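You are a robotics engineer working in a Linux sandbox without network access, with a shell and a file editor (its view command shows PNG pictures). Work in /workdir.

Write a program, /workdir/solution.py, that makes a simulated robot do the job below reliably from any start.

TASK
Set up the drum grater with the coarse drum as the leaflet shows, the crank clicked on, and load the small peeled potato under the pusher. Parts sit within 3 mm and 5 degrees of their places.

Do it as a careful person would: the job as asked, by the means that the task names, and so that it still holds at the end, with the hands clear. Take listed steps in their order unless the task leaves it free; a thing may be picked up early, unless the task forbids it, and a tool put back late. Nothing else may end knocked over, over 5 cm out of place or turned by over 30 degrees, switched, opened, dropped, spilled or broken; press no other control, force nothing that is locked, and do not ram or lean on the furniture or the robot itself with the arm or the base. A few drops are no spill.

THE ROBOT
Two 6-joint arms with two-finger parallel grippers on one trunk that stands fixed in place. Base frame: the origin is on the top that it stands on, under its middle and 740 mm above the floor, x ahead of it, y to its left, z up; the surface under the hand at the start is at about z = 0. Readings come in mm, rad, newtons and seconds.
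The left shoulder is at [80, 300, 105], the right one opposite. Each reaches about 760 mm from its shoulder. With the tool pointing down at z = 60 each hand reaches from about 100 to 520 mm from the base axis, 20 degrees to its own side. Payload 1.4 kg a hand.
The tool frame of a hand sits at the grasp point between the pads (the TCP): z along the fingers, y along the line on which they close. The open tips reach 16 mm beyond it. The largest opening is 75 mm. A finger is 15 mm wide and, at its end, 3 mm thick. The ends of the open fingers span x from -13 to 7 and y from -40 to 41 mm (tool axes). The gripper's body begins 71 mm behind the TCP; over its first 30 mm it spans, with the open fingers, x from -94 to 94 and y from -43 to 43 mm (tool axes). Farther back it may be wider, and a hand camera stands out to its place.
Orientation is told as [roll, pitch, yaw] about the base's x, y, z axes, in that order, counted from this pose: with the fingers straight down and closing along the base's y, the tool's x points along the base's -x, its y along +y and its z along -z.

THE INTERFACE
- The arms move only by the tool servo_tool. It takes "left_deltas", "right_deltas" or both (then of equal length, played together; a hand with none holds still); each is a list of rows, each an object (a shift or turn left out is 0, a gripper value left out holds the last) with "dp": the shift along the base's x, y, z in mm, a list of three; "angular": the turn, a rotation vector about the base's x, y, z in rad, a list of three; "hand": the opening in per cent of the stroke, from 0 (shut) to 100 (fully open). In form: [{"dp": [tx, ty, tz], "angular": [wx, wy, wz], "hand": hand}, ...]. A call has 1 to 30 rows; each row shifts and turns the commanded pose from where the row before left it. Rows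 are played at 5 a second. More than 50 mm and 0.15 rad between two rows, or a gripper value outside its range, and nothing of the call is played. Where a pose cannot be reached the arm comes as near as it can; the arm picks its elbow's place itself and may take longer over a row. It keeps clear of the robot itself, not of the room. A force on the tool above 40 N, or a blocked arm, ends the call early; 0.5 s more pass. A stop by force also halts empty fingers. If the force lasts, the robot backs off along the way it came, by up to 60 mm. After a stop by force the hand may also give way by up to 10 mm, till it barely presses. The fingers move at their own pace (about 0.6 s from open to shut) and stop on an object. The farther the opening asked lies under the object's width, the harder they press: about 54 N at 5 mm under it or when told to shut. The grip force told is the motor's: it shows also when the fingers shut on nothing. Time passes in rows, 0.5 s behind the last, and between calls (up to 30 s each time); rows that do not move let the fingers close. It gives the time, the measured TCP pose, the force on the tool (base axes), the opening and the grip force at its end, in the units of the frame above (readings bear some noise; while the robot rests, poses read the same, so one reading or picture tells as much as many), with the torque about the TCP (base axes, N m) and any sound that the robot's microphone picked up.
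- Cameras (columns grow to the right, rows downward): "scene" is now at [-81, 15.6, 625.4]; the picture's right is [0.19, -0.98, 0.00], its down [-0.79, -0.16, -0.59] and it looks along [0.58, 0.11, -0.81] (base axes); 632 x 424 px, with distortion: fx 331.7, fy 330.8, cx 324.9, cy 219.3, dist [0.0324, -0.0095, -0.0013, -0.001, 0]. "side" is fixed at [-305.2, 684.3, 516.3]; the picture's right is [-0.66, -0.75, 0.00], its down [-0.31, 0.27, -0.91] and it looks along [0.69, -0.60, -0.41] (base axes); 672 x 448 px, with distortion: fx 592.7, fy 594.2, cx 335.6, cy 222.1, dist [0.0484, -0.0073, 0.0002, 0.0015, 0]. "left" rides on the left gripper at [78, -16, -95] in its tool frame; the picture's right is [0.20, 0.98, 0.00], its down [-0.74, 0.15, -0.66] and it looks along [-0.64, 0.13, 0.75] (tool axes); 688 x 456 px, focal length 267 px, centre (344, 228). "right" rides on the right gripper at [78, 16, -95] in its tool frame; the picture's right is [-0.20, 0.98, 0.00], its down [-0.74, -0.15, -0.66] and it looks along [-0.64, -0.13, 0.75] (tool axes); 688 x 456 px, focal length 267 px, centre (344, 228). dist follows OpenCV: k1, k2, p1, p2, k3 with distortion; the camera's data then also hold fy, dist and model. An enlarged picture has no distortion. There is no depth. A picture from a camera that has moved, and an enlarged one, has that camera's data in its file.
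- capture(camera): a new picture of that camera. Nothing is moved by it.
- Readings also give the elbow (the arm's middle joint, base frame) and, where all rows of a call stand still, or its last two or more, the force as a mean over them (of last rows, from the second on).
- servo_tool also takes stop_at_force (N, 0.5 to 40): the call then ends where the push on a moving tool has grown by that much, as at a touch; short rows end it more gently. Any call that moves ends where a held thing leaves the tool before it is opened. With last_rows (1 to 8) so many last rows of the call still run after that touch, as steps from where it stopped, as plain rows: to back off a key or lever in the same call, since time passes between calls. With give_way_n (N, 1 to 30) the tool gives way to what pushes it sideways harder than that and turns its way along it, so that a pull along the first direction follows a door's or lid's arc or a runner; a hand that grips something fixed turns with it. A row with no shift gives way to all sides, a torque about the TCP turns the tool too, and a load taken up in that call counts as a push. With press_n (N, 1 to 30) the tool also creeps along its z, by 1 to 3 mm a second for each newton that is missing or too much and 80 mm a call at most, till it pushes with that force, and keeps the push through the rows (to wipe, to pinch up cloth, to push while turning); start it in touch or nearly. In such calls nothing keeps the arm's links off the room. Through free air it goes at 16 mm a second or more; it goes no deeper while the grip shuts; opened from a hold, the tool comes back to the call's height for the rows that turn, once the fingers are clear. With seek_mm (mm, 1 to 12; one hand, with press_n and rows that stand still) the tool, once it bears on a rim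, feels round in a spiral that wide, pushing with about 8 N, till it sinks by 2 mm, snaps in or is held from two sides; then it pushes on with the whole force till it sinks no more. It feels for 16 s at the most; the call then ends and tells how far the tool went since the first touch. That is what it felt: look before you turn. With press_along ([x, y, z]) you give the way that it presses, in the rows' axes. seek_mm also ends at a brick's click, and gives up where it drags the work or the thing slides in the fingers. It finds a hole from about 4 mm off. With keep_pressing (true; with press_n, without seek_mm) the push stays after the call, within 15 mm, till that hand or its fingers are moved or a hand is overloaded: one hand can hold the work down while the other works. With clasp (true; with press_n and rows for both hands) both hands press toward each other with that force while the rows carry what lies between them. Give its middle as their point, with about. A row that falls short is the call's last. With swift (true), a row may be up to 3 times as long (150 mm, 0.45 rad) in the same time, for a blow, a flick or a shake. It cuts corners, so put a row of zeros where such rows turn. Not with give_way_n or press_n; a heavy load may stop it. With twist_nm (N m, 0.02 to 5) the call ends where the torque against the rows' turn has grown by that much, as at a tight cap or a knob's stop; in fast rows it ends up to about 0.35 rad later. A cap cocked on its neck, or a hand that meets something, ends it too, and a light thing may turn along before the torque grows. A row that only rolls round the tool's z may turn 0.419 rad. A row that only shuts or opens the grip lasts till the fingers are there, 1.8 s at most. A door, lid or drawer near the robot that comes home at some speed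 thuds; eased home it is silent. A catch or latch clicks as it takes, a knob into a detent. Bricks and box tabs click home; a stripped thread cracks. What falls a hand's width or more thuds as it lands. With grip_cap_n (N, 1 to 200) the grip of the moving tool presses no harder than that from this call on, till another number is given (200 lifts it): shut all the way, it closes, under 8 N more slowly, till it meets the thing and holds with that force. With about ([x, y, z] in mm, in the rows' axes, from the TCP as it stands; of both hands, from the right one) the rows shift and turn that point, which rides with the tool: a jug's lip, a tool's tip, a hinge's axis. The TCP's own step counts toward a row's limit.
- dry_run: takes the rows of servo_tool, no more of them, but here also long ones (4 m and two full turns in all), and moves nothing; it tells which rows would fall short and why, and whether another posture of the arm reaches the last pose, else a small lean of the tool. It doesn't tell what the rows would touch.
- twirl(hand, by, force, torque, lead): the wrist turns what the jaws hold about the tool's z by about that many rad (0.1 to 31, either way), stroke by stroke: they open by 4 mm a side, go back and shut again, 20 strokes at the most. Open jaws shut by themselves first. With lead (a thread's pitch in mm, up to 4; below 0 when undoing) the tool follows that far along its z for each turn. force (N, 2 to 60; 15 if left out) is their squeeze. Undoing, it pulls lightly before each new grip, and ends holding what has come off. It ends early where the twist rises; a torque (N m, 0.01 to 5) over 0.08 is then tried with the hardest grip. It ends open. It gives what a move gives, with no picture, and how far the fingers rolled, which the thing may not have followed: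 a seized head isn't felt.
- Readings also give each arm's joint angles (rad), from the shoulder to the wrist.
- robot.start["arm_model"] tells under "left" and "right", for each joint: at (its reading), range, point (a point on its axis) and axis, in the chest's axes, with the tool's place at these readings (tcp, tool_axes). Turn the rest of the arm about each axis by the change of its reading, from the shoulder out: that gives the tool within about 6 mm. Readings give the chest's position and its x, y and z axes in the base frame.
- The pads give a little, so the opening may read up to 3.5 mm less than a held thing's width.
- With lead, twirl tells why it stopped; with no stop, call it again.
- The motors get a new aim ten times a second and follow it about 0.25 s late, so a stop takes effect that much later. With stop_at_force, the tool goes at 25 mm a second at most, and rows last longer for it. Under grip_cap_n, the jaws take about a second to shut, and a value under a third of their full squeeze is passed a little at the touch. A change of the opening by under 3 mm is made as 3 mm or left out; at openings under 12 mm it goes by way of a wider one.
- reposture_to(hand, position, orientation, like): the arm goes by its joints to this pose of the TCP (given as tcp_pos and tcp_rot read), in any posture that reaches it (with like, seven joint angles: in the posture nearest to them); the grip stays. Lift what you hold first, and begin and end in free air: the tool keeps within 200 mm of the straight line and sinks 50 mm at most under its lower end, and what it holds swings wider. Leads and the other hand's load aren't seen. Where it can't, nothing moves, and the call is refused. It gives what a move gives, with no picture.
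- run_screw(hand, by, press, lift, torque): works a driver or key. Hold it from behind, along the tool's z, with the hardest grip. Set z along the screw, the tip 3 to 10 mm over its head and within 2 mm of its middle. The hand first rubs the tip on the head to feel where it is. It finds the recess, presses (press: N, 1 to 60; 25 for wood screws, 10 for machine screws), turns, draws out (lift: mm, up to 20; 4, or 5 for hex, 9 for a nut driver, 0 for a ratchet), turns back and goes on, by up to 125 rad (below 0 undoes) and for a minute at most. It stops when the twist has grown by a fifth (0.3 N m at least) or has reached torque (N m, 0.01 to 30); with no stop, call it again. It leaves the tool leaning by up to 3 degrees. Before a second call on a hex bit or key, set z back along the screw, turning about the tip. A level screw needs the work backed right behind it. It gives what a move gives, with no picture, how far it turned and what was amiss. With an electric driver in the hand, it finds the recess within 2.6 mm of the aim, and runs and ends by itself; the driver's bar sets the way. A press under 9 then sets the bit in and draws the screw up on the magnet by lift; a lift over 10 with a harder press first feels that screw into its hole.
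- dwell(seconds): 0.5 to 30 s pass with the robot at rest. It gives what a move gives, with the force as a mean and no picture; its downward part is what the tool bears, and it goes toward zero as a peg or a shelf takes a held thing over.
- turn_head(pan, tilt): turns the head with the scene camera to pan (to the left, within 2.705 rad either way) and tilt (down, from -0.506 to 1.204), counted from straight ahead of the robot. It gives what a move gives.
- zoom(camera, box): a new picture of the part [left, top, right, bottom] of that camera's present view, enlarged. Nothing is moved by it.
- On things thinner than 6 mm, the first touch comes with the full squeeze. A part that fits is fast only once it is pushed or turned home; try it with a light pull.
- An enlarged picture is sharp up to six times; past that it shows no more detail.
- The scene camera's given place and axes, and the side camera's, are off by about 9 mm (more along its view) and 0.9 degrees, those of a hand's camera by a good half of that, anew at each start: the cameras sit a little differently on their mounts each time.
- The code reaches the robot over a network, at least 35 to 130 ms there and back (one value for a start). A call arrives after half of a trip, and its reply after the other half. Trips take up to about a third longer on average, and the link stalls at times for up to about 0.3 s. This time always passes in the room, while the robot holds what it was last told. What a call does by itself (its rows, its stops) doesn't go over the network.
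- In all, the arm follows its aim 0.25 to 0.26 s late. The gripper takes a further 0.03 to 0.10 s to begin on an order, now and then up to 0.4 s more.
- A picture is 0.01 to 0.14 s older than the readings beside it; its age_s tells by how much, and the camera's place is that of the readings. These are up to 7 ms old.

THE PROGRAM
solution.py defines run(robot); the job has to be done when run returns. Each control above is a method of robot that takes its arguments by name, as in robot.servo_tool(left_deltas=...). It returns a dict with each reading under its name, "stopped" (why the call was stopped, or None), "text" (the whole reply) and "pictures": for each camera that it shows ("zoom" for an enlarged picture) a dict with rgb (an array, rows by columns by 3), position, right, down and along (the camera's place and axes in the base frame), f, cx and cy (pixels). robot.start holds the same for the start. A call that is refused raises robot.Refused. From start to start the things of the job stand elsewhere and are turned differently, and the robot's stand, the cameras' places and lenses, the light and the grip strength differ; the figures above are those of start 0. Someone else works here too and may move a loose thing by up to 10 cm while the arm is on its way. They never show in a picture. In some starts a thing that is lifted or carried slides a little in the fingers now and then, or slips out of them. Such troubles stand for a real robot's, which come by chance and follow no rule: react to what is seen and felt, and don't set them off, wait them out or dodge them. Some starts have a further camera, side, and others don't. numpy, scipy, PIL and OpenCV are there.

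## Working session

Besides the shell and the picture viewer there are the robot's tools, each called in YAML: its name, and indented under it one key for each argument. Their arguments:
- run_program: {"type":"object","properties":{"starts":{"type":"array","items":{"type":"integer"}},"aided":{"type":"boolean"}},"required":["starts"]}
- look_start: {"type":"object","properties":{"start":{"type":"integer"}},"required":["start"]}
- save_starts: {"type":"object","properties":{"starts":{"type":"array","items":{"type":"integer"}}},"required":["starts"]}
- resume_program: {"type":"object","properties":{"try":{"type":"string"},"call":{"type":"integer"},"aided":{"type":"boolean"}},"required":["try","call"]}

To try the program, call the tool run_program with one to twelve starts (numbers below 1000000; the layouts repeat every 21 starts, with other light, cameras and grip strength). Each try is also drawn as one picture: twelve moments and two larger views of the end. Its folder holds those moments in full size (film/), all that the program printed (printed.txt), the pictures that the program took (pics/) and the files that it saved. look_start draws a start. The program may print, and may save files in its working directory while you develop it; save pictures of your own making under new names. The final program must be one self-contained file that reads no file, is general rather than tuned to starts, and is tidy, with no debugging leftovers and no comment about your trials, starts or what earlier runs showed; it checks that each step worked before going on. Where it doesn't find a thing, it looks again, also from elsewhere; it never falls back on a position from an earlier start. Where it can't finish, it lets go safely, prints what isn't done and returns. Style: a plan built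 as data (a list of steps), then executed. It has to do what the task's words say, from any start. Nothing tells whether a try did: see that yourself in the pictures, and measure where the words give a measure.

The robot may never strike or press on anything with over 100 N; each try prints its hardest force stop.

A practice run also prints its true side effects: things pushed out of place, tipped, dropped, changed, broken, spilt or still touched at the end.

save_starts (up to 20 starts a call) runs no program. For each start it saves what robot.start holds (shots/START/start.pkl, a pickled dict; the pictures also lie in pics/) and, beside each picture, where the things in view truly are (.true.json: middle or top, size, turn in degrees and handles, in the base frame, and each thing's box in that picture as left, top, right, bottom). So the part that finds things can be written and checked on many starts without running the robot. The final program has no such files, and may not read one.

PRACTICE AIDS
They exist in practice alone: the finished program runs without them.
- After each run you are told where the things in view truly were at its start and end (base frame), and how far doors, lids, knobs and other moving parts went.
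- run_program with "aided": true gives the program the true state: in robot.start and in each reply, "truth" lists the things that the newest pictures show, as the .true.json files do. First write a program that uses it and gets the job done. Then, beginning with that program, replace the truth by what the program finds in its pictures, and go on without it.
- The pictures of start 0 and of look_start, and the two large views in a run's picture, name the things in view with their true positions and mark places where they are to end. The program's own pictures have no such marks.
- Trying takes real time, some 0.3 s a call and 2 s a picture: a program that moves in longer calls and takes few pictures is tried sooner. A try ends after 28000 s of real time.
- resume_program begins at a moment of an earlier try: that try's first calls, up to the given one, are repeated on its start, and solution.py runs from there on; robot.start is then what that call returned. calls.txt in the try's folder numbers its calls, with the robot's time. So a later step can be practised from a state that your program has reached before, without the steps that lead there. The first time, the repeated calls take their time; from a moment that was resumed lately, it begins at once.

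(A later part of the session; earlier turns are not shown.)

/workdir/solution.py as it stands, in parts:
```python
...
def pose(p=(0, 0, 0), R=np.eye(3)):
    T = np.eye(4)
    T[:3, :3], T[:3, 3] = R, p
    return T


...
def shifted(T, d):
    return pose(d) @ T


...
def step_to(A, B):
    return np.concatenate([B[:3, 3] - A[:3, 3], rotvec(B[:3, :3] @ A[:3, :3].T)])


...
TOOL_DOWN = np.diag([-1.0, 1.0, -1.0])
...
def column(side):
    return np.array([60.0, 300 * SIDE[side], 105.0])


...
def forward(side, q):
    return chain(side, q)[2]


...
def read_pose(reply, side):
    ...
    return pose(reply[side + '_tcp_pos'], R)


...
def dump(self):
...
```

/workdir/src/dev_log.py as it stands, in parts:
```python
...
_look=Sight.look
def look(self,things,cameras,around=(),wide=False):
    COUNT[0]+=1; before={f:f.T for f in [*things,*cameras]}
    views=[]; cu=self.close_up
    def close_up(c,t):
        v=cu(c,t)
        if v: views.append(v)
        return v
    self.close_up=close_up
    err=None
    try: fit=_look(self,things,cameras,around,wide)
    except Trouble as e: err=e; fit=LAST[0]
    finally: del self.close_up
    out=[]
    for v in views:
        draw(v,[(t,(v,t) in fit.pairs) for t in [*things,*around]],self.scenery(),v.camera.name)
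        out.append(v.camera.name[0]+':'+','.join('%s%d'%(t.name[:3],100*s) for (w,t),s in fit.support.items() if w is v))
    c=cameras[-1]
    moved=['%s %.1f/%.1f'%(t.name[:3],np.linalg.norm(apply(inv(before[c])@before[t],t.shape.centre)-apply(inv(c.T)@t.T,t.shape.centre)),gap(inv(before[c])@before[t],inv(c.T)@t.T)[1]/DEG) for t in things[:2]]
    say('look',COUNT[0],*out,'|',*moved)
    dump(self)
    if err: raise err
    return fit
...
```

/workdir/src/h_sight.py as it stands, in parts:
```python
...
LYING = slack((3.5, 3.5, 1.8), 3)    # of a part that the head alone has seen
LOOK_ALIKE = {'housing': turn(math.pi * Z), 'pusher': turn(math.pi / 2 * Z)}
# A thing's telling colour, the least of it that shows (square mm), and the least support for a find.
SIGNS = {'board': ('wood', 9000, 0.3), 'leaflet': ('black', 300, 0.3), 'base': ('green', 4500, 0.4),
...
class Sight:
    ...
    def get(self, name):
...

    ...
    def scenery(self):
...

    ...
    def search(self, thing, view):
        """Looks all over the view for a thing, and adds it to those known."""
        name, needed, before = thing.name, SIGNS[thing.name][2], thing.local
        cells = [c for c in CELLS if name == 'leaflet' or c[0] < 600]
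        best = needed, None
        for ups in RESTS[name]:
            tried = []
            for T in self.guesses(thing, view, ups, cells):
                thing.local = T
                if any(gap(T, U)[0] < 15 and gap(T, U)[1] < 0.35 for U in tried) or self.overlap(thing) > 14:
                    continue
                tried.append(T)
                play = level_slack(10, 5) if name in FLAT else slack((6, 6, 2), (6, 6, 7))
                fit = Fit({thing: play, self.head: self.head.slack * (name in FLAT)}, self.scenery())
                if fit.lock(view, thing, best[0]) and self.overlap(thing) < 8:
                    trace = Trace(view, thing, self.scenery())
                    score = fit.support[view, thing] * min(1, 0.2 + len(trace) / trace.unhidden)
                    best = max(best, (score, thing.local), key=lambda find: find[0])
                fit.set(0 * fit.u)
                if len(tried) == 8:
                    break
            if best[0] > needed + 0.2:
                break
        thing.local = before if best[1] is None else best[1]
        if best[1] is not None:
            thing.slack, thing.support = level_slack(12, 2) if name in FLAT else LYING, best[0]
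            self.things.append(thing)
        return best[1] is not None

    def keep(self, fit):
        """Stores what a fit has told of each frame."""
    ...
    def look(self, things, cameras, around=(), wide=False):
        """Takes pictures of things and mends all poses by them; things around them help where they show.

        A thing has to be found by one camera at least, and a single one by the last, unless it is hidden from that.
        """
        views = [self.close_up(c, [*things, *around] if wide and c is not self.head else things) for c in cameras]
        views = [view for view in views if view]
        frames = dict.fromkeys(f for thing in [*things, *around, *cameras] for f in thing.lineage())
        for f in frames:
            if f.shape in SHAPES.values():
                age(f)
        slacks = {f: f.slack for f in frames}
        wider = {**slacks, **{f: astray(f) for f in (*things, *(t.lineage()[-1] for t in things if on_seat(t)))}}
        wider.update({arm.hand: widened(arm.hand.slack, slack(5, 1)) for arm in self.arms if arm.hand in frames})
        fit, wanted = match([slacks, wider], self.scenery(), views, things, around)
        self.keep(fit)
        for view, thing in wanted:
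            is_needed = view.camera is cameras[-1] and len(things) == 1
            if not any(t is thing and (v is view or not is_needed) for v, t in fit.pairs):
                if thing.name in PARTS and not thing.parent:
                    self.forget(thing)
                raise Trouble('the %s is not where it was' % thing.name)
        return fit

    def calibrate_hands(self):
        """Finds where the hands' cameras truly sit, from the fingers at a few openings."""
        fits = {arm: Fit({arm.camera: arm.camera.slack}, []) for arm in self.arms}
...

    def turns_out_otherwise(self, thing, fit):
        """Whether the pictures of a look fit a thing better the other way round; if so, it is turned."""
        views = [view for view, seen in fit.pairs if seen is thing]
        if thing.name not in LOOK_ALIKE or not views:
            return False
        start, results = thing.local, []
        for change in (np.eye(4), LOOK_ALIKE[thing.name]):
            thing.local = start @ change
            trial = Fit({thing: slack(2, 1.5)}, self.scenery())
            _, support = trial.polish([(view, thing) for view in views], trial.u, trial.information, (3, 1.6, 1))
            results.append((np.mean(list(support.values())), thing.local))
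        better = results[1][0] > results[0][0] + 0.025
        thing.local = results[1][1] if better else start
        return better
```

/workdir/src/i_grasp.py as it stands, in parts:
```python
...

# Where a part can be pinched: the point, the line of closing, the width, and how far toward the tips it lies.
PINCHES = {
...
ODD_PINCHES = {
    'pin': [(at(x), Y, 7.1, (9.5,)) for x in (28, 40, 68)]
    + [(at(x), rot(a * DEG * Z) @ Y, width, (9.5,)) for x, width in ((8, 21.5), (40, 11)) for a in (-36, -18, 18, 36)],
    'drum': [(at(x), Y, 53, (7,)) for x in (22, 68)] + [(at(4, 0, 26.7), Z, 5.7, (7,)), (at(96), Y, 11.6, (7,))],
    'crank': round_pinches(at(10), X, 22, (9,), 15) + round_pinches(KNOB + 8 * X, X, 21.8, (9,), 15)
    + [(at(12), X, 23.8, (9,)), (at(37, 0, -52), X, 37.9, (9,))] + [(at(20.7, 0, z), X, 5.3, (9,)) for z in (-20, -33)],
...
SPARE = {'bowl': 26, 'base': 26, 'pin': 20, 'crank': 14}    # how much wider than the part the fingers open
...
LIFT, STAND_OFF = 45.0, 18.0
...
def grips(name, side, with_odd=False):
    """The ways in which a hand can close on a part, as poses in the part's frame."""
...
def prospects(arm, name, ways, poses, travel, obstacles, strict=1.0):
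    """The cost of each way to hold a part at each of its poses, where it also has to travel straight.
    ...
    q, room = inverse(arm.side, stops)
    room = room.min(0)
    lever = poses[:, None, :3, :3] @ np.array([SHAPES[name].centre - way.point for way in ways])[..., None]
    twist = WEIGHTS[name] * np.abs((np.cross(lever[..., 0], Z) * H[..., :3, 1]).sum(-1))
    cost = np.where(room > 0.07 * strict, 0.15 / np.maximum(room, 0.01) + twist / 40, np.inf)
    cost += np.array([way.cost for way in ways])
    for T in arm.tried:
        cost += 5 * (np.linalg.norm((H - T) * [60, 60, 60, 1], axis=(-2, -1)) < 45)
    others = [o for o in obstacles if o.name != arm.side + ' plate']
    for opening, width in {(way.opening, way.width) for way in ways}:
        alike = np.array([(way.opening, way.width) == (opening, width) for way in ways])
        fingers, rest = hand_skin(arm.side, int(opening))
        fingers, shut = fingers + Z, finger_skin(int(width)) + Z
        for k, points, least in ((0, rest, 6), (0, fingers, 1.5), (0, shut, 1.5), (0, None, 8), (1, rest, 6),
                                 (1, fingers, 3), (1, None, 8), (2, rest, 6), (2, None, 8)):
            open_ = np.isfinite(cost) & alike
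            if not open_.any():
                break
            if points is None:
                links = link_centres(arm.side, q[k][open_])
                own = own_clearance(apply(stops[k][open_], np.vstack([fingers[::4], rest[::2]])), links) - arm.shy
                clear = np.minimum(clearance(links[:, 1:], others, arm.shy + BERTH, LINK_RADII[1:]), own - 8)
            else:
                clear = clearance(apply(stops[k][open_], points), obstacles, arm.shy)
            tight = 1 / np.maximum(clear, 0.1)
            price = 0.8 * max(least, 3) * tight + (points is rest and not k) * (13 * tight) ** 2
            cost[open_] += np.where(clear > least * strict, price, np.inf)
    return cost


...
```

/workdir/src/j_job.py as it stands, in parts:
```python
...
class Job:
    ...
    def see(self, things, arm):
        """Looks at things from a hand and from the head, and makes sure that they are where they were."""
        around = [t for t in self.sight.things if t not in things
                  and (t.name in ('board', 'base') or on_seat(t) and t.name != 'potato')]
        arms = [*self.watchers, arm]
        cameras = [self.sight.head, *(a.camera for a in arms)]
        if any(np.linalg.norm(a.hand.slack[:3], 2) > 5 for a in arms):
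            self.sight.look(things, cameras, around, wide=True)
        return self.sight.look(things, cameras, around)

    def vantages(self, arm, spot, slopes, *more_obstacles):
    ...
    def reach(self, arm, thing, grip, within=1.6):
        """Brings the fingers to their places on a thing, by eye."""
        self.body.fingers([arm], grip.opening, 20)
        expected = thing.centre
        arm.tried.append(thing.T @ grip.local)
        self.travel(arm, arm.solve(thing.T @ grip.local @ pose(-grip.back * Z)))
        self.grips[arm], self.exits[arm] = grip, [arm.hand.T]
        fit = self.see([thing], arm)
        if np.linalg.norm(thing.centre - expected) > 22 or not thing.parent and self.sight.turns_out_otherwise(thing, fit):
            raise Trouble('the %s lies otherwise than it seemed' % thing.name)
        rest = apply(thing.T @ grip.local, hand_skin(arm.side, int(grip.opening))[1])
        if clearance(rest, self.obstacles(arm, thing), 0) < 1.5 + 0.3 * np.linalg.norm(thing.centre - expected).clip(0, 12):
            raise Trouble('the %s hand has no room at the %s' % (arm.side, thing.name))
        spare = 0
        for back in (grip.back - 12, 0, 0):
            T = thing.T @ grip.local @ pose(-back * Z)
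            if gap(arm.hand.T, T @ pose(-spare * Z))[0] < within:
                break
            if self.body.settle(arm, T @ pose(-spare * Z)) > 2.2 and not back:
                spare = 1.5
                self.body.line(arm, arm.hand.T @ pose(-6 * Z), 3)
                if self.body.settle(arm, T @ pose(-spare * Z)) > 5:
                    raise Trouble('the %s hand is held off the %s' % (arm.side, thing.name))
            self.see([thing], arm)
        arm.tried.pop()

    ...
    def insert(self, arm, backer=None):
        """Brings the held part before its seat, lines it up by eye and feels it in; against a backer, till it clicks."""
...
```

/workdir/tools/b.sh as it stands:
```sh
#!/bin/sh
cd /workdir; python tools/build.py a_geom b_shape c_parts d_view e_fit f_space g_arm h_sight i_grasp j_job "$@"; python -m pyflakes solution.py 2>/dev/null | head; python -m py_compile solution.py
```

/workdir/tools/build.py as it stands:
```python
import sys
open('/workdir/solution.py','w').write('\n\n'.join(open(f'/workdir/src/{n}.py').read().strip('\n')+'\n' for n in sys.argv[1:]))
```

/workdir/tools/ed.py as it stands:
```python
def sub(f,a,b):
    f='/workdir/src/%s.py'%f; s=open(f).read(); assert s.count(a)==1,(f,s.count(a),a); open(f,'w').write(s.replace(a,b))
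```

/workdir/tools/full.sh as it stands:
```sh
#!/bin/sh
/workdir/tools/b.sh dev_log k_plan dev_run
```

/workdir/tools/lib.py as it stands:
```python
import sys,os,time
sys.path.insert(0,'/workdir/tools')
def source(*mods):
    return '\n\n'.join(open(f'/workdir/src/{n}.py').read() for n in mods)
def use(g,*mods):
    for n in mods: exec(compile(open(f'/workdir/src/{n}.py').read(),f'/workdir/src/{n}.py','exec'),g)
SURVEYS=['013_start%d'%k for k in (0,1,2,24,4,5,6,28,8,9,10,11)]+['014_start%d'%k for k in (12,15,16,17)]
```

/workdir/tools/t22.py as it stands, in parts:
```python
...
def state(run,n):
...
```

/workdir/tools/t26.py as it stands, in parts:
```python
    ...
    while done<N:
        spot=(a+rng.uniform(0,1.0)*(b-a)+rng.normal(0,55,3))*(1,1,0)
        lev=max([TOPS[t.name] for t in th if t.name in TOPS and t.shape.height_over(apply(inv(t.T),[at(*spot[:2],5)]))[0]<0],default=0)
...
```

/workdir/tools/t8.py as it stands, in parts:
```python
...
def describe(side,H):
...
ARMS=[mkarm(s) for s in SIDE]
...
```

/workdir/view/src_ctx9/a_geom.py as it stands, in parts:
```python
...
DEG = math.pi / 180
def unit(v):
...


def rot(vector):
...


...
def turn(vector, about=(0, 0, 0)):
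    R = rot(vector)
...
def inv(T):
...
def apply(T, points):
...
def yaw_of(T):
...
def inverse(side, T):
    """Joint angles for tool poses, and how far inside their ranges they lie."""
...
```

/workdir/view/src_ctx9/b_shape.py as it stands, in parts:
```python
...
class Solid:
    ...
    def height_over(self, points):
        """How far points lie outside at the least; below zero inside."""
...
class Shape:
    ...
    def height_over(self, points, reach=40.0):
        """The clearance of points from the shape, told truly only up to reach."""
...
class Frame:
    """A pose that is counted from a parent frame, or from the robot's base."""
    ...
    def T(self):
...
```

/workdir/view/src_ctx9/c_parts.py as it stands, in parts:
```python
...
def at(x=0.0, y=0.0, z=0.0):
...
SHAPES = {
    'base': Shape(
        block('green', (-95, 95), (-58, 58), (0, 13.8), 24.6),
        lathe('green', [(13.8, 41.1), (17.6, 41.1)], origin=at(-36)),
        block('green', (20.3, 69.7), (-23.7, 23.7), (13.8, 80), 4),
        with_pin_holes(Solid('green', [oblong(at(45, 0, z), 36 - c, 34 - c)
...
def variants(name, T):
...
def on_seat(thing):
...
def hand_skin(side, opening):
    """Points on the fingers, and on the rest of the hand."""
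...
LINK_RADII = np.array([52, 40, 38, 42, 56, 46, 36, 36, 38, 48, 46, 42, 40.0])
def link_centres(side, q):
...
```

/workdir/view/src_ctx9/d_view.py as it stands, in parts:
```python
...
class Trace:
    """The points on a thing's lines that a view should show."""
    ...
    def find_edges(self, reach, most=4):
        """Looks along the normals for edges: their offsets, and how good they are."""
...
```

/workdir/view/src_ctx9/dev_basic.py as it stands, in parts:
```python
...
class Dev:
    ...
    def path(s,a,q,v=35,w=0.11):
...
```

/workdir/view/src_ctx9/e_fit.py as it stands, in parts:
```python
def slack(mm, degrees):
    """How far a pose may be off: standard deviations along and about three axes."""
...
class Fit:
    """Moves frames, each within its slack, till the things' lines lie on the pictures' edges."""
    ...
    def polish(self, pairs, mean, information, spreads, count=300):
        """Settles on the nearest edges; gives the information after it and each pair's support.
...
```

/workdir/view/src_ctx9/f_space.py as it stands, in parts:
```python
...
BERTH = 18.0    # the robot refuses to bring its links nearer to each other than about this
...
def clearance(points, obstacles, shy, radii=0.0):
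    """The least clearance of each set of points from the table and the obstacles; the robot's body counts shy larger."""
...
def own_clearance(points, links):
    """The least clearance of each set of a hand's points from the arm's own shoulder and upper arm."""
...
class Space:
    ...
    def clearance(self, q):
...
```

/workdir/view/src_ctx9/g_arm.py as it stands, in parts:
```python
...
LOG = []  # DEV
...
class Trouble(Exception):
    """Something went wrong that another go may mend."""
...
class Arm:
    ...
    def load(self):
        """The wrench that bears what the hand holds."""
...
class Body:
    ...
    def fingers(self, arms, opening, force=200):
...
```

```bash
cd /workdir/tools; cat > /tmp/e5.py <<'EOF'
import sys; sys.path.insert(0,'/workdir/tools')
from ed import sub
import re
s=open('/workdir/src/h_sight.py').read()
k=s.index("    def turns_out_otherwise")
s=s[:k]+'''    def turns_out_otherwise(self, thing, views):
        """Whether the lines that tell a thing from its look-alike pose speak for that pose; if so, it is turned."""
        if thing.name not in LOOK_ALIKE or not views:
            return False
        (change, apart), start, poses, traces, shown = LOOK_ALIKE[thing.name], thing.local, [], [], [0, 0]
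        for thing.local in (start, start @ change):
            trial = Fit({thing: slack(2, 1.5)}, self.scenery())
            trial.polish([(view, thing) for view in views], trial.u, trial.information, (3, 1.6, 1))
            poses.append(thing.local)
            traces.append([Trace(view, thing, self.scenery(), 600) for view in views])
        for k in (0, 1):
            for own, other in zip(traces[k], traces[1 - k]):
                if len(own) and len(other):
                    own.find_edges(4)
                    near = np.exp(-0.5 * (own.offsets / np.maximum(1.2, 0.4 * own.scale)[:, None]) ** 2)
                    telling = cdist(own.pixels, other.pixels).min(1) > np.maximum(3, apart * own.scale)
                    shown[k] += (own.good * near).max(1)[telling].sum()
        is_better = shown[1] > 1.4 * shown[0] + 6
        LOG.append('alike %d:%d' % tuple(shown))  # DEV
        thing.local = poses[1] if is_better else start
        return is_better
'''
open('/workdir/src/h_sight.py','w').write(s)
sub('h_sight',"""LOOK_ALIKE = {'housing': turn(math.pi * Z), 'pusher': turn(math.pi / 2 * Z)}
""","""# Turns after which a part looks much the same, and how far apart lines have to lie to tell (mm).
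LOOK_ALIKE = {'housing': (turn(math.pi * Z), 2.2), 'pusher': (turn(math.pi / 2 * Z), 1.3)}
""")
sub('h_sight',"""            self.things.append(thing)
        return best[1] is not None
""","""            self.things.append(thing)
            self.turns_out_otherwise(thing, [view])
        return best[1] is not None
""")
sub('h_sight',"""                raise Trouble('the %s is not where it was' % thing.name)
        return fit
""","""                raise Trouble('the %s is not where it was' % thing.name)
        for thing in things:
            if not on_seat(thing) and self.turns_out_otherwise(thing, [view for view, t in fit.pairs if t is thing]):
                raise Trouble('the %s is turned otherwise than it seemed' % thing.name)
""")
sub('j_job',"""        return self.sight.look(things, cameras, around)
""","""        self.sight.look(things, cameras, around)
""")
sub('j_job',"""        fit = self.see([thing], arm)
        if np.linalg.norm(thing.centre - expected) > 22 or not thing.parent and self.sight.turns_out_otherwise(thing, fit):
""","""        self.see([thing], arm)
        if np.linalg.norm(thing.centre - expected) > 22:
""")
sub('dev_log',"""    try: fit=_look(self,things,cameras,around,wide)
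    except Trouble as e: err=e; fit=LAST[0]
    finally: del self.close_up
""","""    try: _look(self,things,cameras,around,wide)
    except Trouble as e: err=e
    finally: del self.close_up
    fit=LAST[0]
""")
# skew pinches for all
sub('i_grasp',"""    'pin': [(at(x), Y, 7.1, (9.5,)) for x in (28, 40, 68)]
    + [(at(x), rot(a * DEG * Z) @ Y, width, (9.5,)) for x, width in ((8, 21.5), (40, 11)) for a in (-36, -18, 18, 36)],
    'drum': [(at(x), Y, 53, (7,)) for x in (22, 68)] + [(at(4, 0, 26.7), Z, 5.7, (7,)), (at(96), Y, 11.6, (7,))],
""","""    'bowl': skewed(at(48, 0, 40), X, 5, [Y, Z], 15),
    'housing': [pinch for z, across, width in ((16, X, 54), (16, Y, 52), (112, Y, 58), (140, Y, 58), (140, X, 62))
                for pinch in skewed(at(z=z), across, width, [np.cross(across, Z), Z], 15)]
    + [pinch for x in (-30, 28) for pinch in skewed(at(x, 0, 62), Y, 66, [X, Z], 15)],
    'pin': [(at(x), Y, 7.1, (9.5,)) for x in (28, 40, 68)]
    + [pinch for x, width in ((8, 21.5), (36, 11), (62, 11)) for a in (18, 36) for pinch in skewed(at(x), Y, width, [Z], a)],
    'drum': [(at(96), Y, 11.6, (7,))] + [pinch for x in (22, 68) for pinch in skewed(at(x), Y, 56, [Z], 15)],
""")
sub('i_grasp',"""# Where a part can be pinched:""","""def skewed(point, across, width, axes, degrees):
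    \"\"\"Pinches that are some degrees off the faces; the part comes square as the fingers shut.\"\"\"
    return [(point, rot(a * DEG * axis) @ across, width, (9.5,)) for axis in axes for a in (-degrees, degrees)]


# Where a part can be pinched:""")
sub('i_grasp',"""                own = own_clearance(apply(stops[k][open_], np.vstack([fingers[::4], rest[::2]])), links) - arm.shy
                clear = np.minimum(clearance(links[:, 1:], others, arm.shy + BERTH, LINK_RADII[1:]), own - 8)
            else:
                clear = clearance(apply(stops[k][open_], points), obstacles, arm.shy)
""","""                own = own_clearance(apply(stops[k][open_], np.vstack([fingers[::4], rest[::2]])), links) - shy
                clear = np.minimum(clearance(links[:, 1:], others, shy + BERTH, LINK_RADII[1:]), own - 8)
            else:
                clear = clearance(apply(stops[k][open_], points), obstacles, shy)
""")
sub('i_grasp',"""    others = [o for o in obstacles if o.name != arm.side + ' plate']
    for opening""","""    others, shy = [o for o in obstacles if o.name != arm.side + ' plate'], strict * arm.shy
    for opening""")
EOF
python /tmp/e5.py; cat > t29.py <<'EOF'
from t22 import *
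name=sys.argv[1]
for arg in sys.argv[2:]:
    run,n=arg.split(':'); th,fixed=state(run,int(n)); get=lambda k:[t for t in th if t.name==k][0]; thing=get(name)
    if os.environ.get('FLIP'): thing.local=thing.local@turn(math.pi*Z)
    obs=[t for t in th if t is not thing]+fixed
    print(arg,np.round(thing.centre),'x',np.round(thing.T[:3,0],2),'z',np.round(thing.T[:3,2],2))
    for arm in ARMS:
        ways=grips(name,arm.side,True); V=variants(name,thing.T)
        q,room=inverse(arm.side,V[:,None]@np.array([w.local for w in ways]))
        c=prospects(arm,name,ways,V,LIFT*Z,obs,0.3)
        free=prospects(arm,name,ways,V,LIFT*Z,[],0.3)
        each={o.name:int(np.isfinite(prospects(arm,name,ways,V,LIFT*Z,[o],0.3)).sum()) for o in obs} if np.isfinite(free).any() else {}
        print('  ',arm.side,len(ways),'reach',(room>0.03).sum(),'free',np.isfinite(free).sum(),'ok',np.isfinite(c).sum(),{k:v for k,v in each.items() if v<np.isfinite(free).sum()})
        for f in np.argsort(c.ravel())[:3]:
            i,k=np.unravel_index(f,c.shape)
            if np.isfinite(c[i,k]):
                H=V[i]@ways[k].local; qq=inverse(arm.side,H)[0]
                print('     %.1f'%c[i,k],np.round(ways[k].point),ways[k].width,describe(arm.side,H),'own',own_clearance(apply(H[None],np.vstack(hand_skin(arm.side,ways[k].opening))),link_centres(arm.side,qq[None])).round())
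EOF
export OMP_NUM_THREADS=1; python t29.py pin 031_start16:052 031_start16:042; FLIP=1 python t29.py housing 031_start14:051; grep -A12 "survey 42" ../runs/031_start16/log.txt | cut -c1-200
```

```text
031_start16:052 [ 185. -351.   12.] x [ 0.97 -0.22  0.08] z [-0.12 -0.15  0.98]
   left 664 reach 2826 free 22 ok 0 {'base': 20, 'housing': 12, 'right plate': 14, 'cradle': 12}
   right 664 reach 6375 free 338 ok 4 {'base': 334, 'crank': 302, 'housing': 298, 'pusher': 284, 'cradle': 278}
     11.1 [9. 0. 0.] 18 p[ 163. -347.   18.] z[-0.4  0.2 -0.9] x[-0.9  0.1  0.4] room 0.39 own [-4.]
     11.1 [9. 0. 0.] 18 p[ 163. -347.   18.] z[-0.4  0.2 -0.9] x[-0.9  0.1  0.4] room 0.39 own [-4.]
     12.8 [6. 0. 0.] 18 p[ 160. -347.   17.] z[-0.4  0.2 -0.9] x[-0.9  0.1  0.4] room 0.39 own [-5.]
031_start16:042 [ 185. -352.   12.] x [ 0.96 -0.26  0.08] z [-0.07  0.02  1.  ]
   left 664 reach 2837 free 18 ok 0 {'housing': 10, 'right plate': 12, 'cradle': 12}
   right 664 reach 6393 free 330 ok 4 {'base': 326, 'crank': 290, 'housing': 292, 'pusher': 280, 'cradle': 276}
     11.5 [9. 0. 0.] 18 p[ 163. -347.   18.] z[-0.4  0.3 -0.9] x[-0.9  0.1  0.4] room 0.39 own [-3.]
     11.5 [9. 0. 0.] 18 p[ 163. -347.   18.] z[-0.4  0.3 -0.9] x[-0.9  0.1  0.4] room 0.39 own [-3.]
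     13.1 [6. 0. 0.] 18 p[ 160. -346.   18.] z[-0.4  0.3 -0.9] x[-0.9  0.1  0.4] room 0.39 own [-5.]
031_start14:051 [ 492. -166.   51.] x [-0.23  0.01 -0.97] z [-0.14 -0.99  0.02]
   left 674 reach 29 free 20 ok 0 {'board': 1, 'leaflet': 19, 'base': 18, 'pusher': 16, 'crank': 12, 'pin': 13}
   right 674 reach 175 free 60 ok 6 {'board': 12, 'pusher': 18, 'crank': 47, 'pin': 52}
     4.4 [-30.   0.  62.] 66 p[ 500. -156.   86.] z[ 0.2  0.7 -0.7] x[-0.4 -0.6 -0.7] room 0.64 own [205.]
     6.2 [-30.   0.  62.] 66 p[ 501. -155.   87.] z[ 0.1  0.6 -0.8] x[-0.4 -0.7 -0.6] room 0.40 own [188.]
     7.2 [  0.   0. 140.] 58 p[ 483. -232.   59.] z[ 0.1  0.6 -0.8] x[-0.4 -0.7 -0.6] room 0.42 own [190.]
  [357 514s 807r] survey 42 missing [] bas[268,-129,52] fin[341,65,38] dru[234,65,39] cra[254,-438,21] bow<0.0 1.5> hou<0.7 0.5> pus[440,-404,43] pot[222,182,32] pin[185,-352,12]
[357 514s 807r] fit pin
  . [inf inf inf inf] [inf inf inf inf] [inf inf inf inf]
  [357 514s 820r] pick right pin grip([9. 0. 0.] w18 back48)
    [363 540s 843r] look 43 s:boa71,pin70 r:boa50,pin59 | pin 4.0/1.7
    . (3.1 F1) (1.0) (0.8) (0.6) (0.5)
    [370 545s 849r] look 44 s:boa70,pin63 r:boa54,pin59 | pin 1.5/0.4
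    . <<371 right hand out of reach, approached as far as the arm can: row 7 (row 7: the arm would meet the robot's body; short by 6.0 mm and 0.0 rad)>>
    [371 548s 850r] TROUBLE a move ended early: right hand out of reach, approached as far as the arm can: row 7 (row 7: the arm would meet the robot's body; short by 6.0 mm and 0.0 rad)
[371 548s 850r] take_stock
  . boa77 boa61 bas61 fin57 dru65 cra63 pus60 pot39 pin72 bow74 hou64 hopper 0.00
  [386 561s 871r] survey 45 missing [] bas[268,-129,52] fin[341,65,38] dru[234,65,39] cra[254,-438,21] bow<0.0 1.5> hou<0.8 0.5> pus[440,-404,43] pin[185,-351,12] pot[222,182,32]
[386 561s 871r] fit pin
```

```bash
cd /workdir/tools; cat > t30.py <<'EOF'
from t22 import *
name=sys.argv[1]
run,n=sys.argv[2].split(':'); th,fixed=state(run,int(n)); get=lambda k:[t for t in th if t.name==k][0]; thing=get(name)
obs=[t for t in th if t is not thing]+fixed; arm=ARMS[1]
print([ (np.round(t.T[:3,3]),round(yaw_of(t.T)/DEG)) for t in th if t.name=='board'],np.round(apply(thing.T,[at(),at(74)])))
ways=grips(name,arm.side,True); V=variants(name,thing.T)
key=[(tuple(np.round(w.point)),w.width) for w in ways]
room=inverse(arm.side,V[:,None]@np.array([w.local for w in ways]))[1]
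cs=[np.isfinite(prospects(arm,name,ways,V,LIFT*Z,o,0.3)) for o in ([],[t for t in obs if t.name=='board'],[t for t in obs if t.name!='board'],obs)]
for k in dict.fromkeys(key):
    m=np.array([x==k for x in key]); print(k,m.sum(),(room[:,m]>0.03).sum(),[int(c[:,m].sum()) for c in cs])
EOF
OMP_NUM_THREADS=1 python t30.py pin 031_start16:052
```

```text
[(array([ 308., -382.,   -0.]), 90), (array([289., 122.,  -0.]), 90)] [[ 149. -343.    9.]
 [ 221. -359.   15.]]
((np.float64(9.0), np.float64(0.0), np.float64(0.0)), 18) 192 2170 [2, 2, 2, 2]
((np.float64(6.0), np.float64(0.0), np.float64(0.0)), 18) 64 726 [2, 2, 2, 2]
((np.float64(52.0), np.float64(0.0), np.float64(0.0)), 7.1) 52 400 [54, 0, 32, 0]
((np.float64(60.0), np.float64(0.0), np.float64(0.0)), 7.1) 54 418 [62, 0, 30, 0]
((np.float64(40.0), np.float64(0.0), np.float64(0.0)), 7.1) 44 322 [30, 0, 16, 0]
((np.float64(68.0), np.float64(0.0), np.float64(0.0)), 7.1) 54 406 [68, 0, 40, 0]
((np.float64(8.0), np.float64(0.0), np.float64(0.0)), 21.5) 105 1220 [0, 0, 0, 0]
((np.float64(36.0), np.float64(0.0), np.float64(0.0)), 11) 12 95 [0, 0, 0, 0]
((np.float64(62.0), np.float64(0.0), np.float64(0.0)), 11) 87 618 [120, 0, 68, 0]
```

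```bash
cd /workdir/tools; cat > /tmp/e6.py <<'EOF'
import sys; sys.path.insert(0,'/workdir/tools')
from ed import sub
sub('i_grasp',"width + (14 if with_odd else SPARE.get(name, 20))","width + SPARE.get(name, 14 if with_odd else 20)")
sub('i_grasp',"""[(at(x), Y, 7.1, (9.5,)) for x in (28, 40, 68)]""","""[(at(x), Y, 7.1, (9.5, 11, 12.3)) for x in (26, 32, 44, 56, 68)]""")
EOF
python /tmp/e6.py; export OMP_NUM_THREADS=1; python t30.py pin 031_start16:052 | sed 's/np.float64//g'; python t29.py pin 031_start16:052; sed -i "s/spot=(a+rng.uniform(0,1.0)\*(b-a)/spot=(a+rng.uniform(0,0.7)*(b-a)/" t26.py; (N=25 timeout 500 python t26.py pin > /tmp/o1 &); N=25 timeout 500 python t26.py housing,bowl,drum; sleep 60; cat /tmp/o1
```

```text
[(array([ 308., -382.,   -0.]), 90), (array([289., 122.,  -0.]), 90)] [[ 149. -343.    9.]
 [ 221. -359.   15.]]
(((9.0), (0.0), (0.0)), 18) 192 2170 [6, 0, 0, 0]
(((6.0), (0.0), (0.0)), 18) 64 726 [2, 0, 0, 0]
(((52.0), (0.0), (0.0)), 7.1) 57 482 [42, 0, 28, 0]
(((60.0), (0.0), (0.0)), 7.1) 58 476 [54, 0, 34, 0]
(((32.0), (0.0), (0.0)), 7.1) 114 855 [86, 18, 56, 18]
(((44.0), (0.0), (0.0)), 7.1) 156 1264 [132, 0, 80, 0]
(((56.0), (0.0), (0.0)), 7.1) 174 1462 [172, 2, 110, 2]
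(((68.0), (0.0), (0.0)), 7.1) 170 1344 [198, 4, 134, 4]
(((8.0), (0.0), (0.0)), 21.5) 202 2284 [0, 0, 0, 0]
(((36.0), (0.0), (0.0)), 11) 31 294 [0, 0, 0, 0]
(((62.0), (0.0), (0.0)), 11) 113 952 [150, 0, 97, 0]
031_start16:052 [ 185. -351.   12.] x [ 0.97 -0.22  0.08] z [-0.12 -0.15  0.98]
   left 1331 reach 5426 free 16 ok 0 {'housing': 8, 'right plate': 8, 'cradle': 10}
   right 1331 reach 12309 free 842 ok 24 {'crank': 804, 'housing': 780, 'pusher': 702, 'cradle': 707}
     6.2 [68.  0.  0.] 7.1 p[ 218. -359.   27.] z[-0.1  0.  -1. ] x[-1.   0.2  0.1] room 0.55 own [9.]
     6.2 [68.  0.  0.] 7.1 p[ 218. -359.   27.] z[-0.1  0.  -1. ] x[-1.   0.2  0.1] room 0.55 own [9.]
     6.7 [32.  0.  0.] 7.1 p[ 180. -356.   22.] z[ 0.2  0.5 -0.9] x[-1.   0.2 -0.1] room 0.48 own [-16.]
housing [474, 674] 7
housing Counter({(False, 0.6): 100}) [] 15
bowl [9, 67] 0
bowl Counter({(False, 0.6): 100}) [] 10
drum [158, 186] 2
drum Counter({(False, 0.6): 99, None: 1}) [('12', [261, -112], [6, 21], 14.5)] 33
pin [371, 1331] 4
```

```bash
cd /workdir; cat /tmp/o1; cat > src/dev_e11.py <<'EOF'
import pickle
def run(robot):
    rng=np.random.default_rng(0); out=[]
    side='right'; H0=read_pose(robot.start,side)
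    while len(out)<420:
        a=rng.uniform(-1.3,1.3); r=rng.uniform(70,210); lean=rng.uniform(0,0.75); d=rng.uniform(0,7)
        R=rot(lean*at(math.cos(d),math.sin(d)))@rot(rng.uniform(0,7)*Z)@TOOL_DOWN
        out_=at(math.cos(a),math.sin(a))
        H=pose(column(side)*(1,1,0)+r*out_+at(z=rng.uniform(18,70)),R)
        path=np.array([shifted(H,k*6*out_) for k in range(20,-1,-1)])
        q,room=inverse(side,path)
        if room.min()<0.08: continue
        own=own_clearance(apply(path,np.vstack(hand_skin(side,75))),link_centres(side,q))
        if own[0]<30 or own[-1]>12: continue
        q0=inverse(side,H0)[0]; pre=forward(side,np.linspace(q0,q[0],8))
        poses=[*pre,*path[1:]]
        rows=[{'dp':s[:3].tolist(),'angular':s[3:].tolist()} for s in (step_to(A,B) for A,B in zip(poses,poses[1:]))]
        try: t=robot.dry_run(right_deltas=rows)['text']
        except Exception as e: t='REFUSED '+str(e)
        out.append((path,t))
    pickle.dump(out,open('dry.pkl','wb'))
    for p,t in out[:4]: print(t[:500])
EOF
cp solution.py /tmp/keep.py; tools/b.sh dev_e11
```

```text
pin [371, 1331] 4
```

run_program:
  starts: [16]
  aided: true

```text
start 16: the program ran to its end; ended at 28 s after 420 calls; force stops 0; side effects: none; picture: runs/032_start16/film.png
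truly, at the start (base frame, mm): drum grater base middle [268.0, -128.0, 52.0], turned -90.0 degrees; small steel bowl middle [337.0, 193.0, 35.0], turned -90.0 degrees; grater housing middle [388.0, -185.0, 78.0], turned -63.0 degrees; locking pin middle [237.0, -315.0, 31.0], turned -87.0 degrees; coarse grating drum middle [234.0, 64.0, 41.0], turned 90.0 degrees; small peeled potato middle [221.0, 182.0, 31.0], turned 32.0 degrees; potato pusher middle [405.0, -282.0, 47.0], turned 6.0 degrees; grater crank middle [254.0, -438.0, 21.0], turned 0.0 degrees; sev press leaflet middle [557.0, -323.0, 133.0], turned -90.0 degrees; housing board middle [308.0, -380.0, 13.0], turned -90.0 degrees; orange napkin middle [274.0, 369.0, 17.0], its own corners [[375.0, 437.0, 1.0], [328.0, 362.0, 1.0], [208.0, 282.0, 1.0], [163.0, 383.0, 1.0]], 28% lying open; drum grater leaflet middle [544.0, 161.0, 133.0], turned -91.0 degrees; drum board middle [289.0, 122.0, 12.0], turned -90.0 degrees; fine grating drum middle [339.0, 64.0, 41.0], turned 90.0 degrees
truly, at the end (base frame, mm): drum grater base middle [268.0, -128.0, 52.0], turned -90.0 degrees; small steel bowl middle [337.0, 193.0, 35.0], turned -90.0 degrees; grater housing middle [388.0, -185.0, 78.0], turned -63.0 degrees; locking pin middle [237.0, -315.0, 31.0], turned -87.0 degrees; coarse grating drum middle [234.0, 64.0, 41.0], turned 90.0 degrees; small peeled potato middle [221.0, 182.0, 31.0], turned 32.0 degrees; potato pusher middle [405.0, -282.0, 47.0], turned 6.0 degrees; grater crank middle [254.0, -438.0, 21.0], turned 0.0 degrees; sev press leaflet middle [557.0, -323.0, 133.0], turned -90.0 degrees; housing board middle [308.0, -380.0, 13.0], turned -90.0 degrees; orange napkin middle [274.0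, 369.0, 17.0], its own corners [[375.0, 437.0, 1.0], [328.0, 362.0, 1.0], [208.0, 282.0, 1.0], [163.0, 383.0, 1.0]], 28% lying open; drum grater leaflet middle [544.0, 161.0, 133.0], turned -91.0 degrees; drum board middle [289.0, 122.0, 12.0], turned -90.0 degrees; fine grating drum middle [339.0, 64.0, 41.0], turned 90.0 degrees
right hand would fall short: row 27 (row 27: the arm would meet the robot's body; short by 3.0 mm and 0.0 rad; no clear posture reaches the last pose from here; it does with the tool turned by [-0.209, 0.14, 0.0] rad about the base axes)
right hand would fall short: row 22, 23, 24, 25, 26, 27 (row 22: the arm would meet the robot's body; short by 6.0 mm and 0.0 rad; no clear posture reaches the last pose from here)
every row is in reach
every row is in reach
```

```bash
cat /tmp/o1; cd /workdir/tools; cat > t31.py <<'EOF'
from t8 import *
D=pickle.load(open('/workdir/runs/032_start16/dry.pkl','rb')); side='right'
print(collections.Counter(re.sub(r'[\d.\-]+|\(.*?: |;.*|, ','',t)[:70] for p,t in D))
B=[];OK=[]
for path,t in D:
    m=re.search(r"\(row (\d+): the arm would meet the robot's body; short by ([\d.]+)",t)
    if m and int(m[1])>7:
        k=int(m[1])-7; B.append(shifted(path[k],float(m[2])*unit(path[0,:3,3]-path[1,:3,3])))
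    elif 'every' in t: OK.append(path[-1])
B,OK=np.array(B),np.array(OK); pickle.dump((B,OK),open('/workdir/view/body.pkl','wb'))
f,r=hand_skin(side,75)
for nm,pts in (('full',np.vstack([f,r])),('sub',np.vstack([f[::4],r[::2]]))):
    for lab,H in (('boundary',B),('ok',OK)):
        o=own_clearance(apply(H,pts),link_centres(side,inverse(side,H)[0])); print(nm,lab,len(H),np.percentile(o,[0,5,25,50,75,90,95,100]).round())
pts=np.vstack([f,r]); L=link_centres(side,inverse(side,B)[0]); d=np.linalg.norm(apply(B,pts)[:,:,None]-L[:,None,:5],axis=-1)-LINK_RADII[:5]
rows=[]
for k in range(len(B)):
    i,j=np.unravel_index(d[k].argmin(),d[k].shape); rows.append((tuple((np.round(pts[i]/30)*30).astype(int).tolist()),j,d[k].min()))
g=collections.defaultdict(list)
for a,j,v in rows: g[a,int(j)].append(v)
for k,v in sorted(g.items(),key=lambda x:-len(x[1]))[:22]: print(k,len(v),np.percentile(v,[0,50,100]).round())
EOF
OMP_NUM_THREADS=1 python t31.py
```

```text
pin [371, 1331] 4
pin Counter({(False, 0.6): 70, (True, 0.6): 23, None: 6, (True, 0.2): 1}) [('9', [339, -82], [9, -108], 0), ('12', [157, -290], [-98, -157], 0), ('12', [323, -246], [68, -113], 0), ('12', [137, -257], [-118, -124], 0), ('12', [94, -366], [-161, -233], 0), ('6', [282, -213], [-3, -77], 14.5)] 145
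Counter({"right hand would fall short: row  the arm would meet the robot's body": 314, 'every row is in reach': 106})
full boundary 312 [-20. -13.  -7.  -3.   5.  18.  23.  60.]
full ok 106 [-19. -12.  -3.   3.   8.   9.  11.  12.]
sub boundary 312 [-14.  -7.  -1.   3.  13.  24.  28.  60.]
sub ok 106 [-11.  -5.   0.   8.  12.  21.  24.  37.]
((90, 30, -90), 0) 52 [-20.  -6.  19.]
((0, 60, -60), 0) 43 [-6. -2. 40.]
((0, -60, -90), 0) 32 [-12.   0.  37.]
((90, 0, -90), 0) 28 [-16.  -6.  17.]
((0, -60, -60), 0) 26 [-8. -4. 29.]
((90, 30, -120), 0) 16 [-16. -10.   7.]
((90, 0, -120), 0) 12 [-14. -10.   1.]
((-30, 60, -60), 0) 12 [-5.  4. 19.]
((-60, -60, -60), 0) 11 [-3. -0. 14.]
((90, 30, -90), 1) 9 [-17.  -6.   9.]
((90, 0, -120), 1) 9 [-12.  -2.   7.]
((90, 30, -120), 1) 7 [-3.  4.  5.]
((0, 60, -30), 0) 6 [-6.  1.  7.]
((-30, -60, -60), 0) 6 [-3. -2. 19.]
((0, -60, -30), 0) 6 [-6. -4. 46.]
((-30, 60, -90), 0) 6 [-6.  8. 54.]
((-60, 60, -60), 0) 5 [-2.  1.  8.]
((-60, 60, -90), 0) 4 [-3.  6. 41.]
((90, 0, -90), 1) 3 [-3.  3.  6.]
((0, -30, -60), 0) 3 [-12.  -0.  22.]
((-30, -60, -90), 0) 2 [-1.  6. 12.]
((-90, -60, -60), 0) 2 [14. 37. 60.]
```

```bash
cd /workdir/tools; cat > t32.py <<'EOF'
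from t8 import *
B,OK=pickle.load(open('/workdir/view/body.pkl','rb')); side='right'
f,r=hand_skin(side,75); pts=np.vstack([f,r]); plate=Frame('p',pose(column(side)*[1,1,0]),SHAPES['plate'])
def feats(H):
    L=link_centres(side,inverse(side,H)[0]); P=apply(H,pts)
    own=own_clearance(P,L); pl=plate.shape.solids[1].height_over(apply(inv(plate.T),P.reshape(-1,3))).reshape(len(H),-1).min(1)
    wr=(np.linalg.norm(L[:,8:,None]-L[:,None,:3],axis=-1)-LINK_RADII[8:,None]-LINK_RADII[:3]).min((1,2))
    return own,pl,wr,inverse(side,H)[0]
own,pl,wr,q=feats(B)
for k in np.argsort(-own)[:45:2]: print(own[k].round(),pl[k].round(),wr[k].round(),np.round(q[k],2),np.round(B[k,:3,3]-column(side)*(1,1,0)))
o2,p2,w2,_=feats(OK); print('ok pl',np.percentile(p2,[0,5,25,50]).round(),'wr',np.percentile(w2,[0,5,25,50]).round())
EOF
OMP_NUM_THREADS=1 python t32.py
```

```text
60.0 78.0 74.0 [-1.72 -0.17  2.54  0.84  0.57  1.84] [  95. -204.   38.]
46.0 60.0 121.0 [-1.35  0.2   2.19  1.29  0.03  0.81] [  66. -125.   36.]
40.0 58.0 114.0 [ 0.83  0.18  2.24  1.32  0.45 -1.58] [ 68. 123.  20.]
36.0 56.0 48.0 [-1.59 -0.45  2.68  0.67  0.38  0.84] [  89. -159.   22.]
29.0 58.0 100.0 [-1.04 -0.08  2.35  1.14 -0.23  1.01] [  69. -118.   26.]
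26.0 55.0 97.0 [-0.86 -0.16  2.38  1.14 -0.34  0.99] [  72. -115.   33.]
25.0 55.0 88.0 [-0.94 -0.36  2.42  1.12 -0.24  0.7 ] [  67. -111.   50.]
24.0 48.0 64.0 [ 1.76 -0.29  2.53  1.03 -0.58 -0.85] [ 94. 139.  63.]
23.0 53.0 86.0 [ 1.09 -0.41  2.42  1.14 -0.07  1.38] [ 43. 149.  54.]
23.0 53.0 92.0 [ 1.57 -0.15  2.41  1.11 -0.24 -0.89] [ 73. 131.  42.]
21.0 53.0 4.0 [ 1.2  -0.86  2.86  0.64 -0.27  1.96] [ 77. 184.  23.]
21.0 45.0 100.0 [-1.01 -0.08  2.33  1.26 -0.2   1.37] [  77. -105.   34.]
20.0 50.0 65.0 [-1.55 -0.48  2.53  1.01  0.09  1.3 ] [  60. -148.   43.]
19.0 50.0 71.0 [ 1.58 -0.5   2.49  1.07 -0.02 -1.43] [ 46. 153.  51.]
19.0 59.0 98.0 [ 0.83 -0.26  2.37  1.16  0.34 -0.86] [ 71. 115.  50.]
18.0 47.0 82.0 [-0.87 -0.28  2.43  1.18  0.01 -1.53] [  57. -133.   39.]
17.0 46.0 69.0 [-0.92 -0.39  2.51  1.03  0.04 -1.27] [  60. -136.   30.]
17.0 44.0 63.0 [-1.39 -0.43  2.54  1.01  0.44 -1.39] [  57. -141.   28.]
16.0 46.0 78.0 [ 0.72 -0.17  2.48  1.03  0.32  0.5 ] [ 39. 131.  31.]
15.0 45.0 75.0 [-0.88 -0.3   2.46  1.15  0.09 -1.6 ] [  66. -126.   30.]
14.0 33.0 96.0 [-1.29  0.19  2.32  1.35  0.18  1.01] [ 89. -70.  44.]
14.0 42.0 75.0 [-0.68  0.05  2.44  1.24  0.39  1.7 ] [156.   9.  32.]
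12.0 43.0 60.0 [-1.48 -0.59  2.55  1.05  0.02  1.42] [  61. -144.   50.]
ok pl [ 9. 24. 32. 38.] wr [ 4. 37. 63. 76.]
```

```bash
cd /workdir; ls; wc -l src/*.py; cat tools/b.sh tools/full.sh tools/build.py; ls runs | tail -20
```

```text
__pycache__
pics
runs
shots
solution.py
src
start0
tools
view
   166 src/a_geom.py
   206 src/b_shape.py
   231 src/c_parts.py
   175 src/d_view.py
    66 src/dev_basic.py
    26 src/dev_drop.py
    16 src/dev_e1.py
    27 src/dev_e10.py
    22 src/dev_e11.py
    24 src/dev_e2.py
    54 src/dev_e3.py
    35 src/dev_e4.py
    37 src/dev_e5.py
    24 src/dev_e6.py
    30 src/dev_e7.py
    27 src/dev_e8.py
    35 src/dev_e9.py
   106 src/dev_log.py
    11 src/dev_r1.py
    24 src/dev_r2.py
     7 src/dev_run.py
    18 src/dev_truth.py
   206 src/e_fit.py
   103 src/f_space.py
   294 src/g_arm.py
   439 src/h_sight.py
   276 src/i_grasp.py
   580 src/j_job.py
    42 src/k_plan.py
    23 src/kin0.py
  3330 total
#!/bin/sh
cd /workdir; python tools/build.py a_geom b_shape c_parts d_view e_fit f_space g_arm h_sight i_grasp j_job "$@"; python -m pyflakes solution.py 2>/dev/null | head; python -m py_compile solution.py
#!/bin/sh
/workdir/tools/b.sh dev_log k_plan dev_run
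import sys
open('/workdir/solution.py','w').write('\n\n'.join(open(f'/workdir/src/{n}.py').read().strip('\n')+'\n' for n in sys.argv[1:]))
028_start1
028_start2
028_start4
028_start8
029_start47
029_start52
029_start54
029_start6
029_start60
030_start45
030_start49
030_start51
030_start53
030_start57
031_start13
031_start14
031_start16
031_start17
031_start19
032_start16
```

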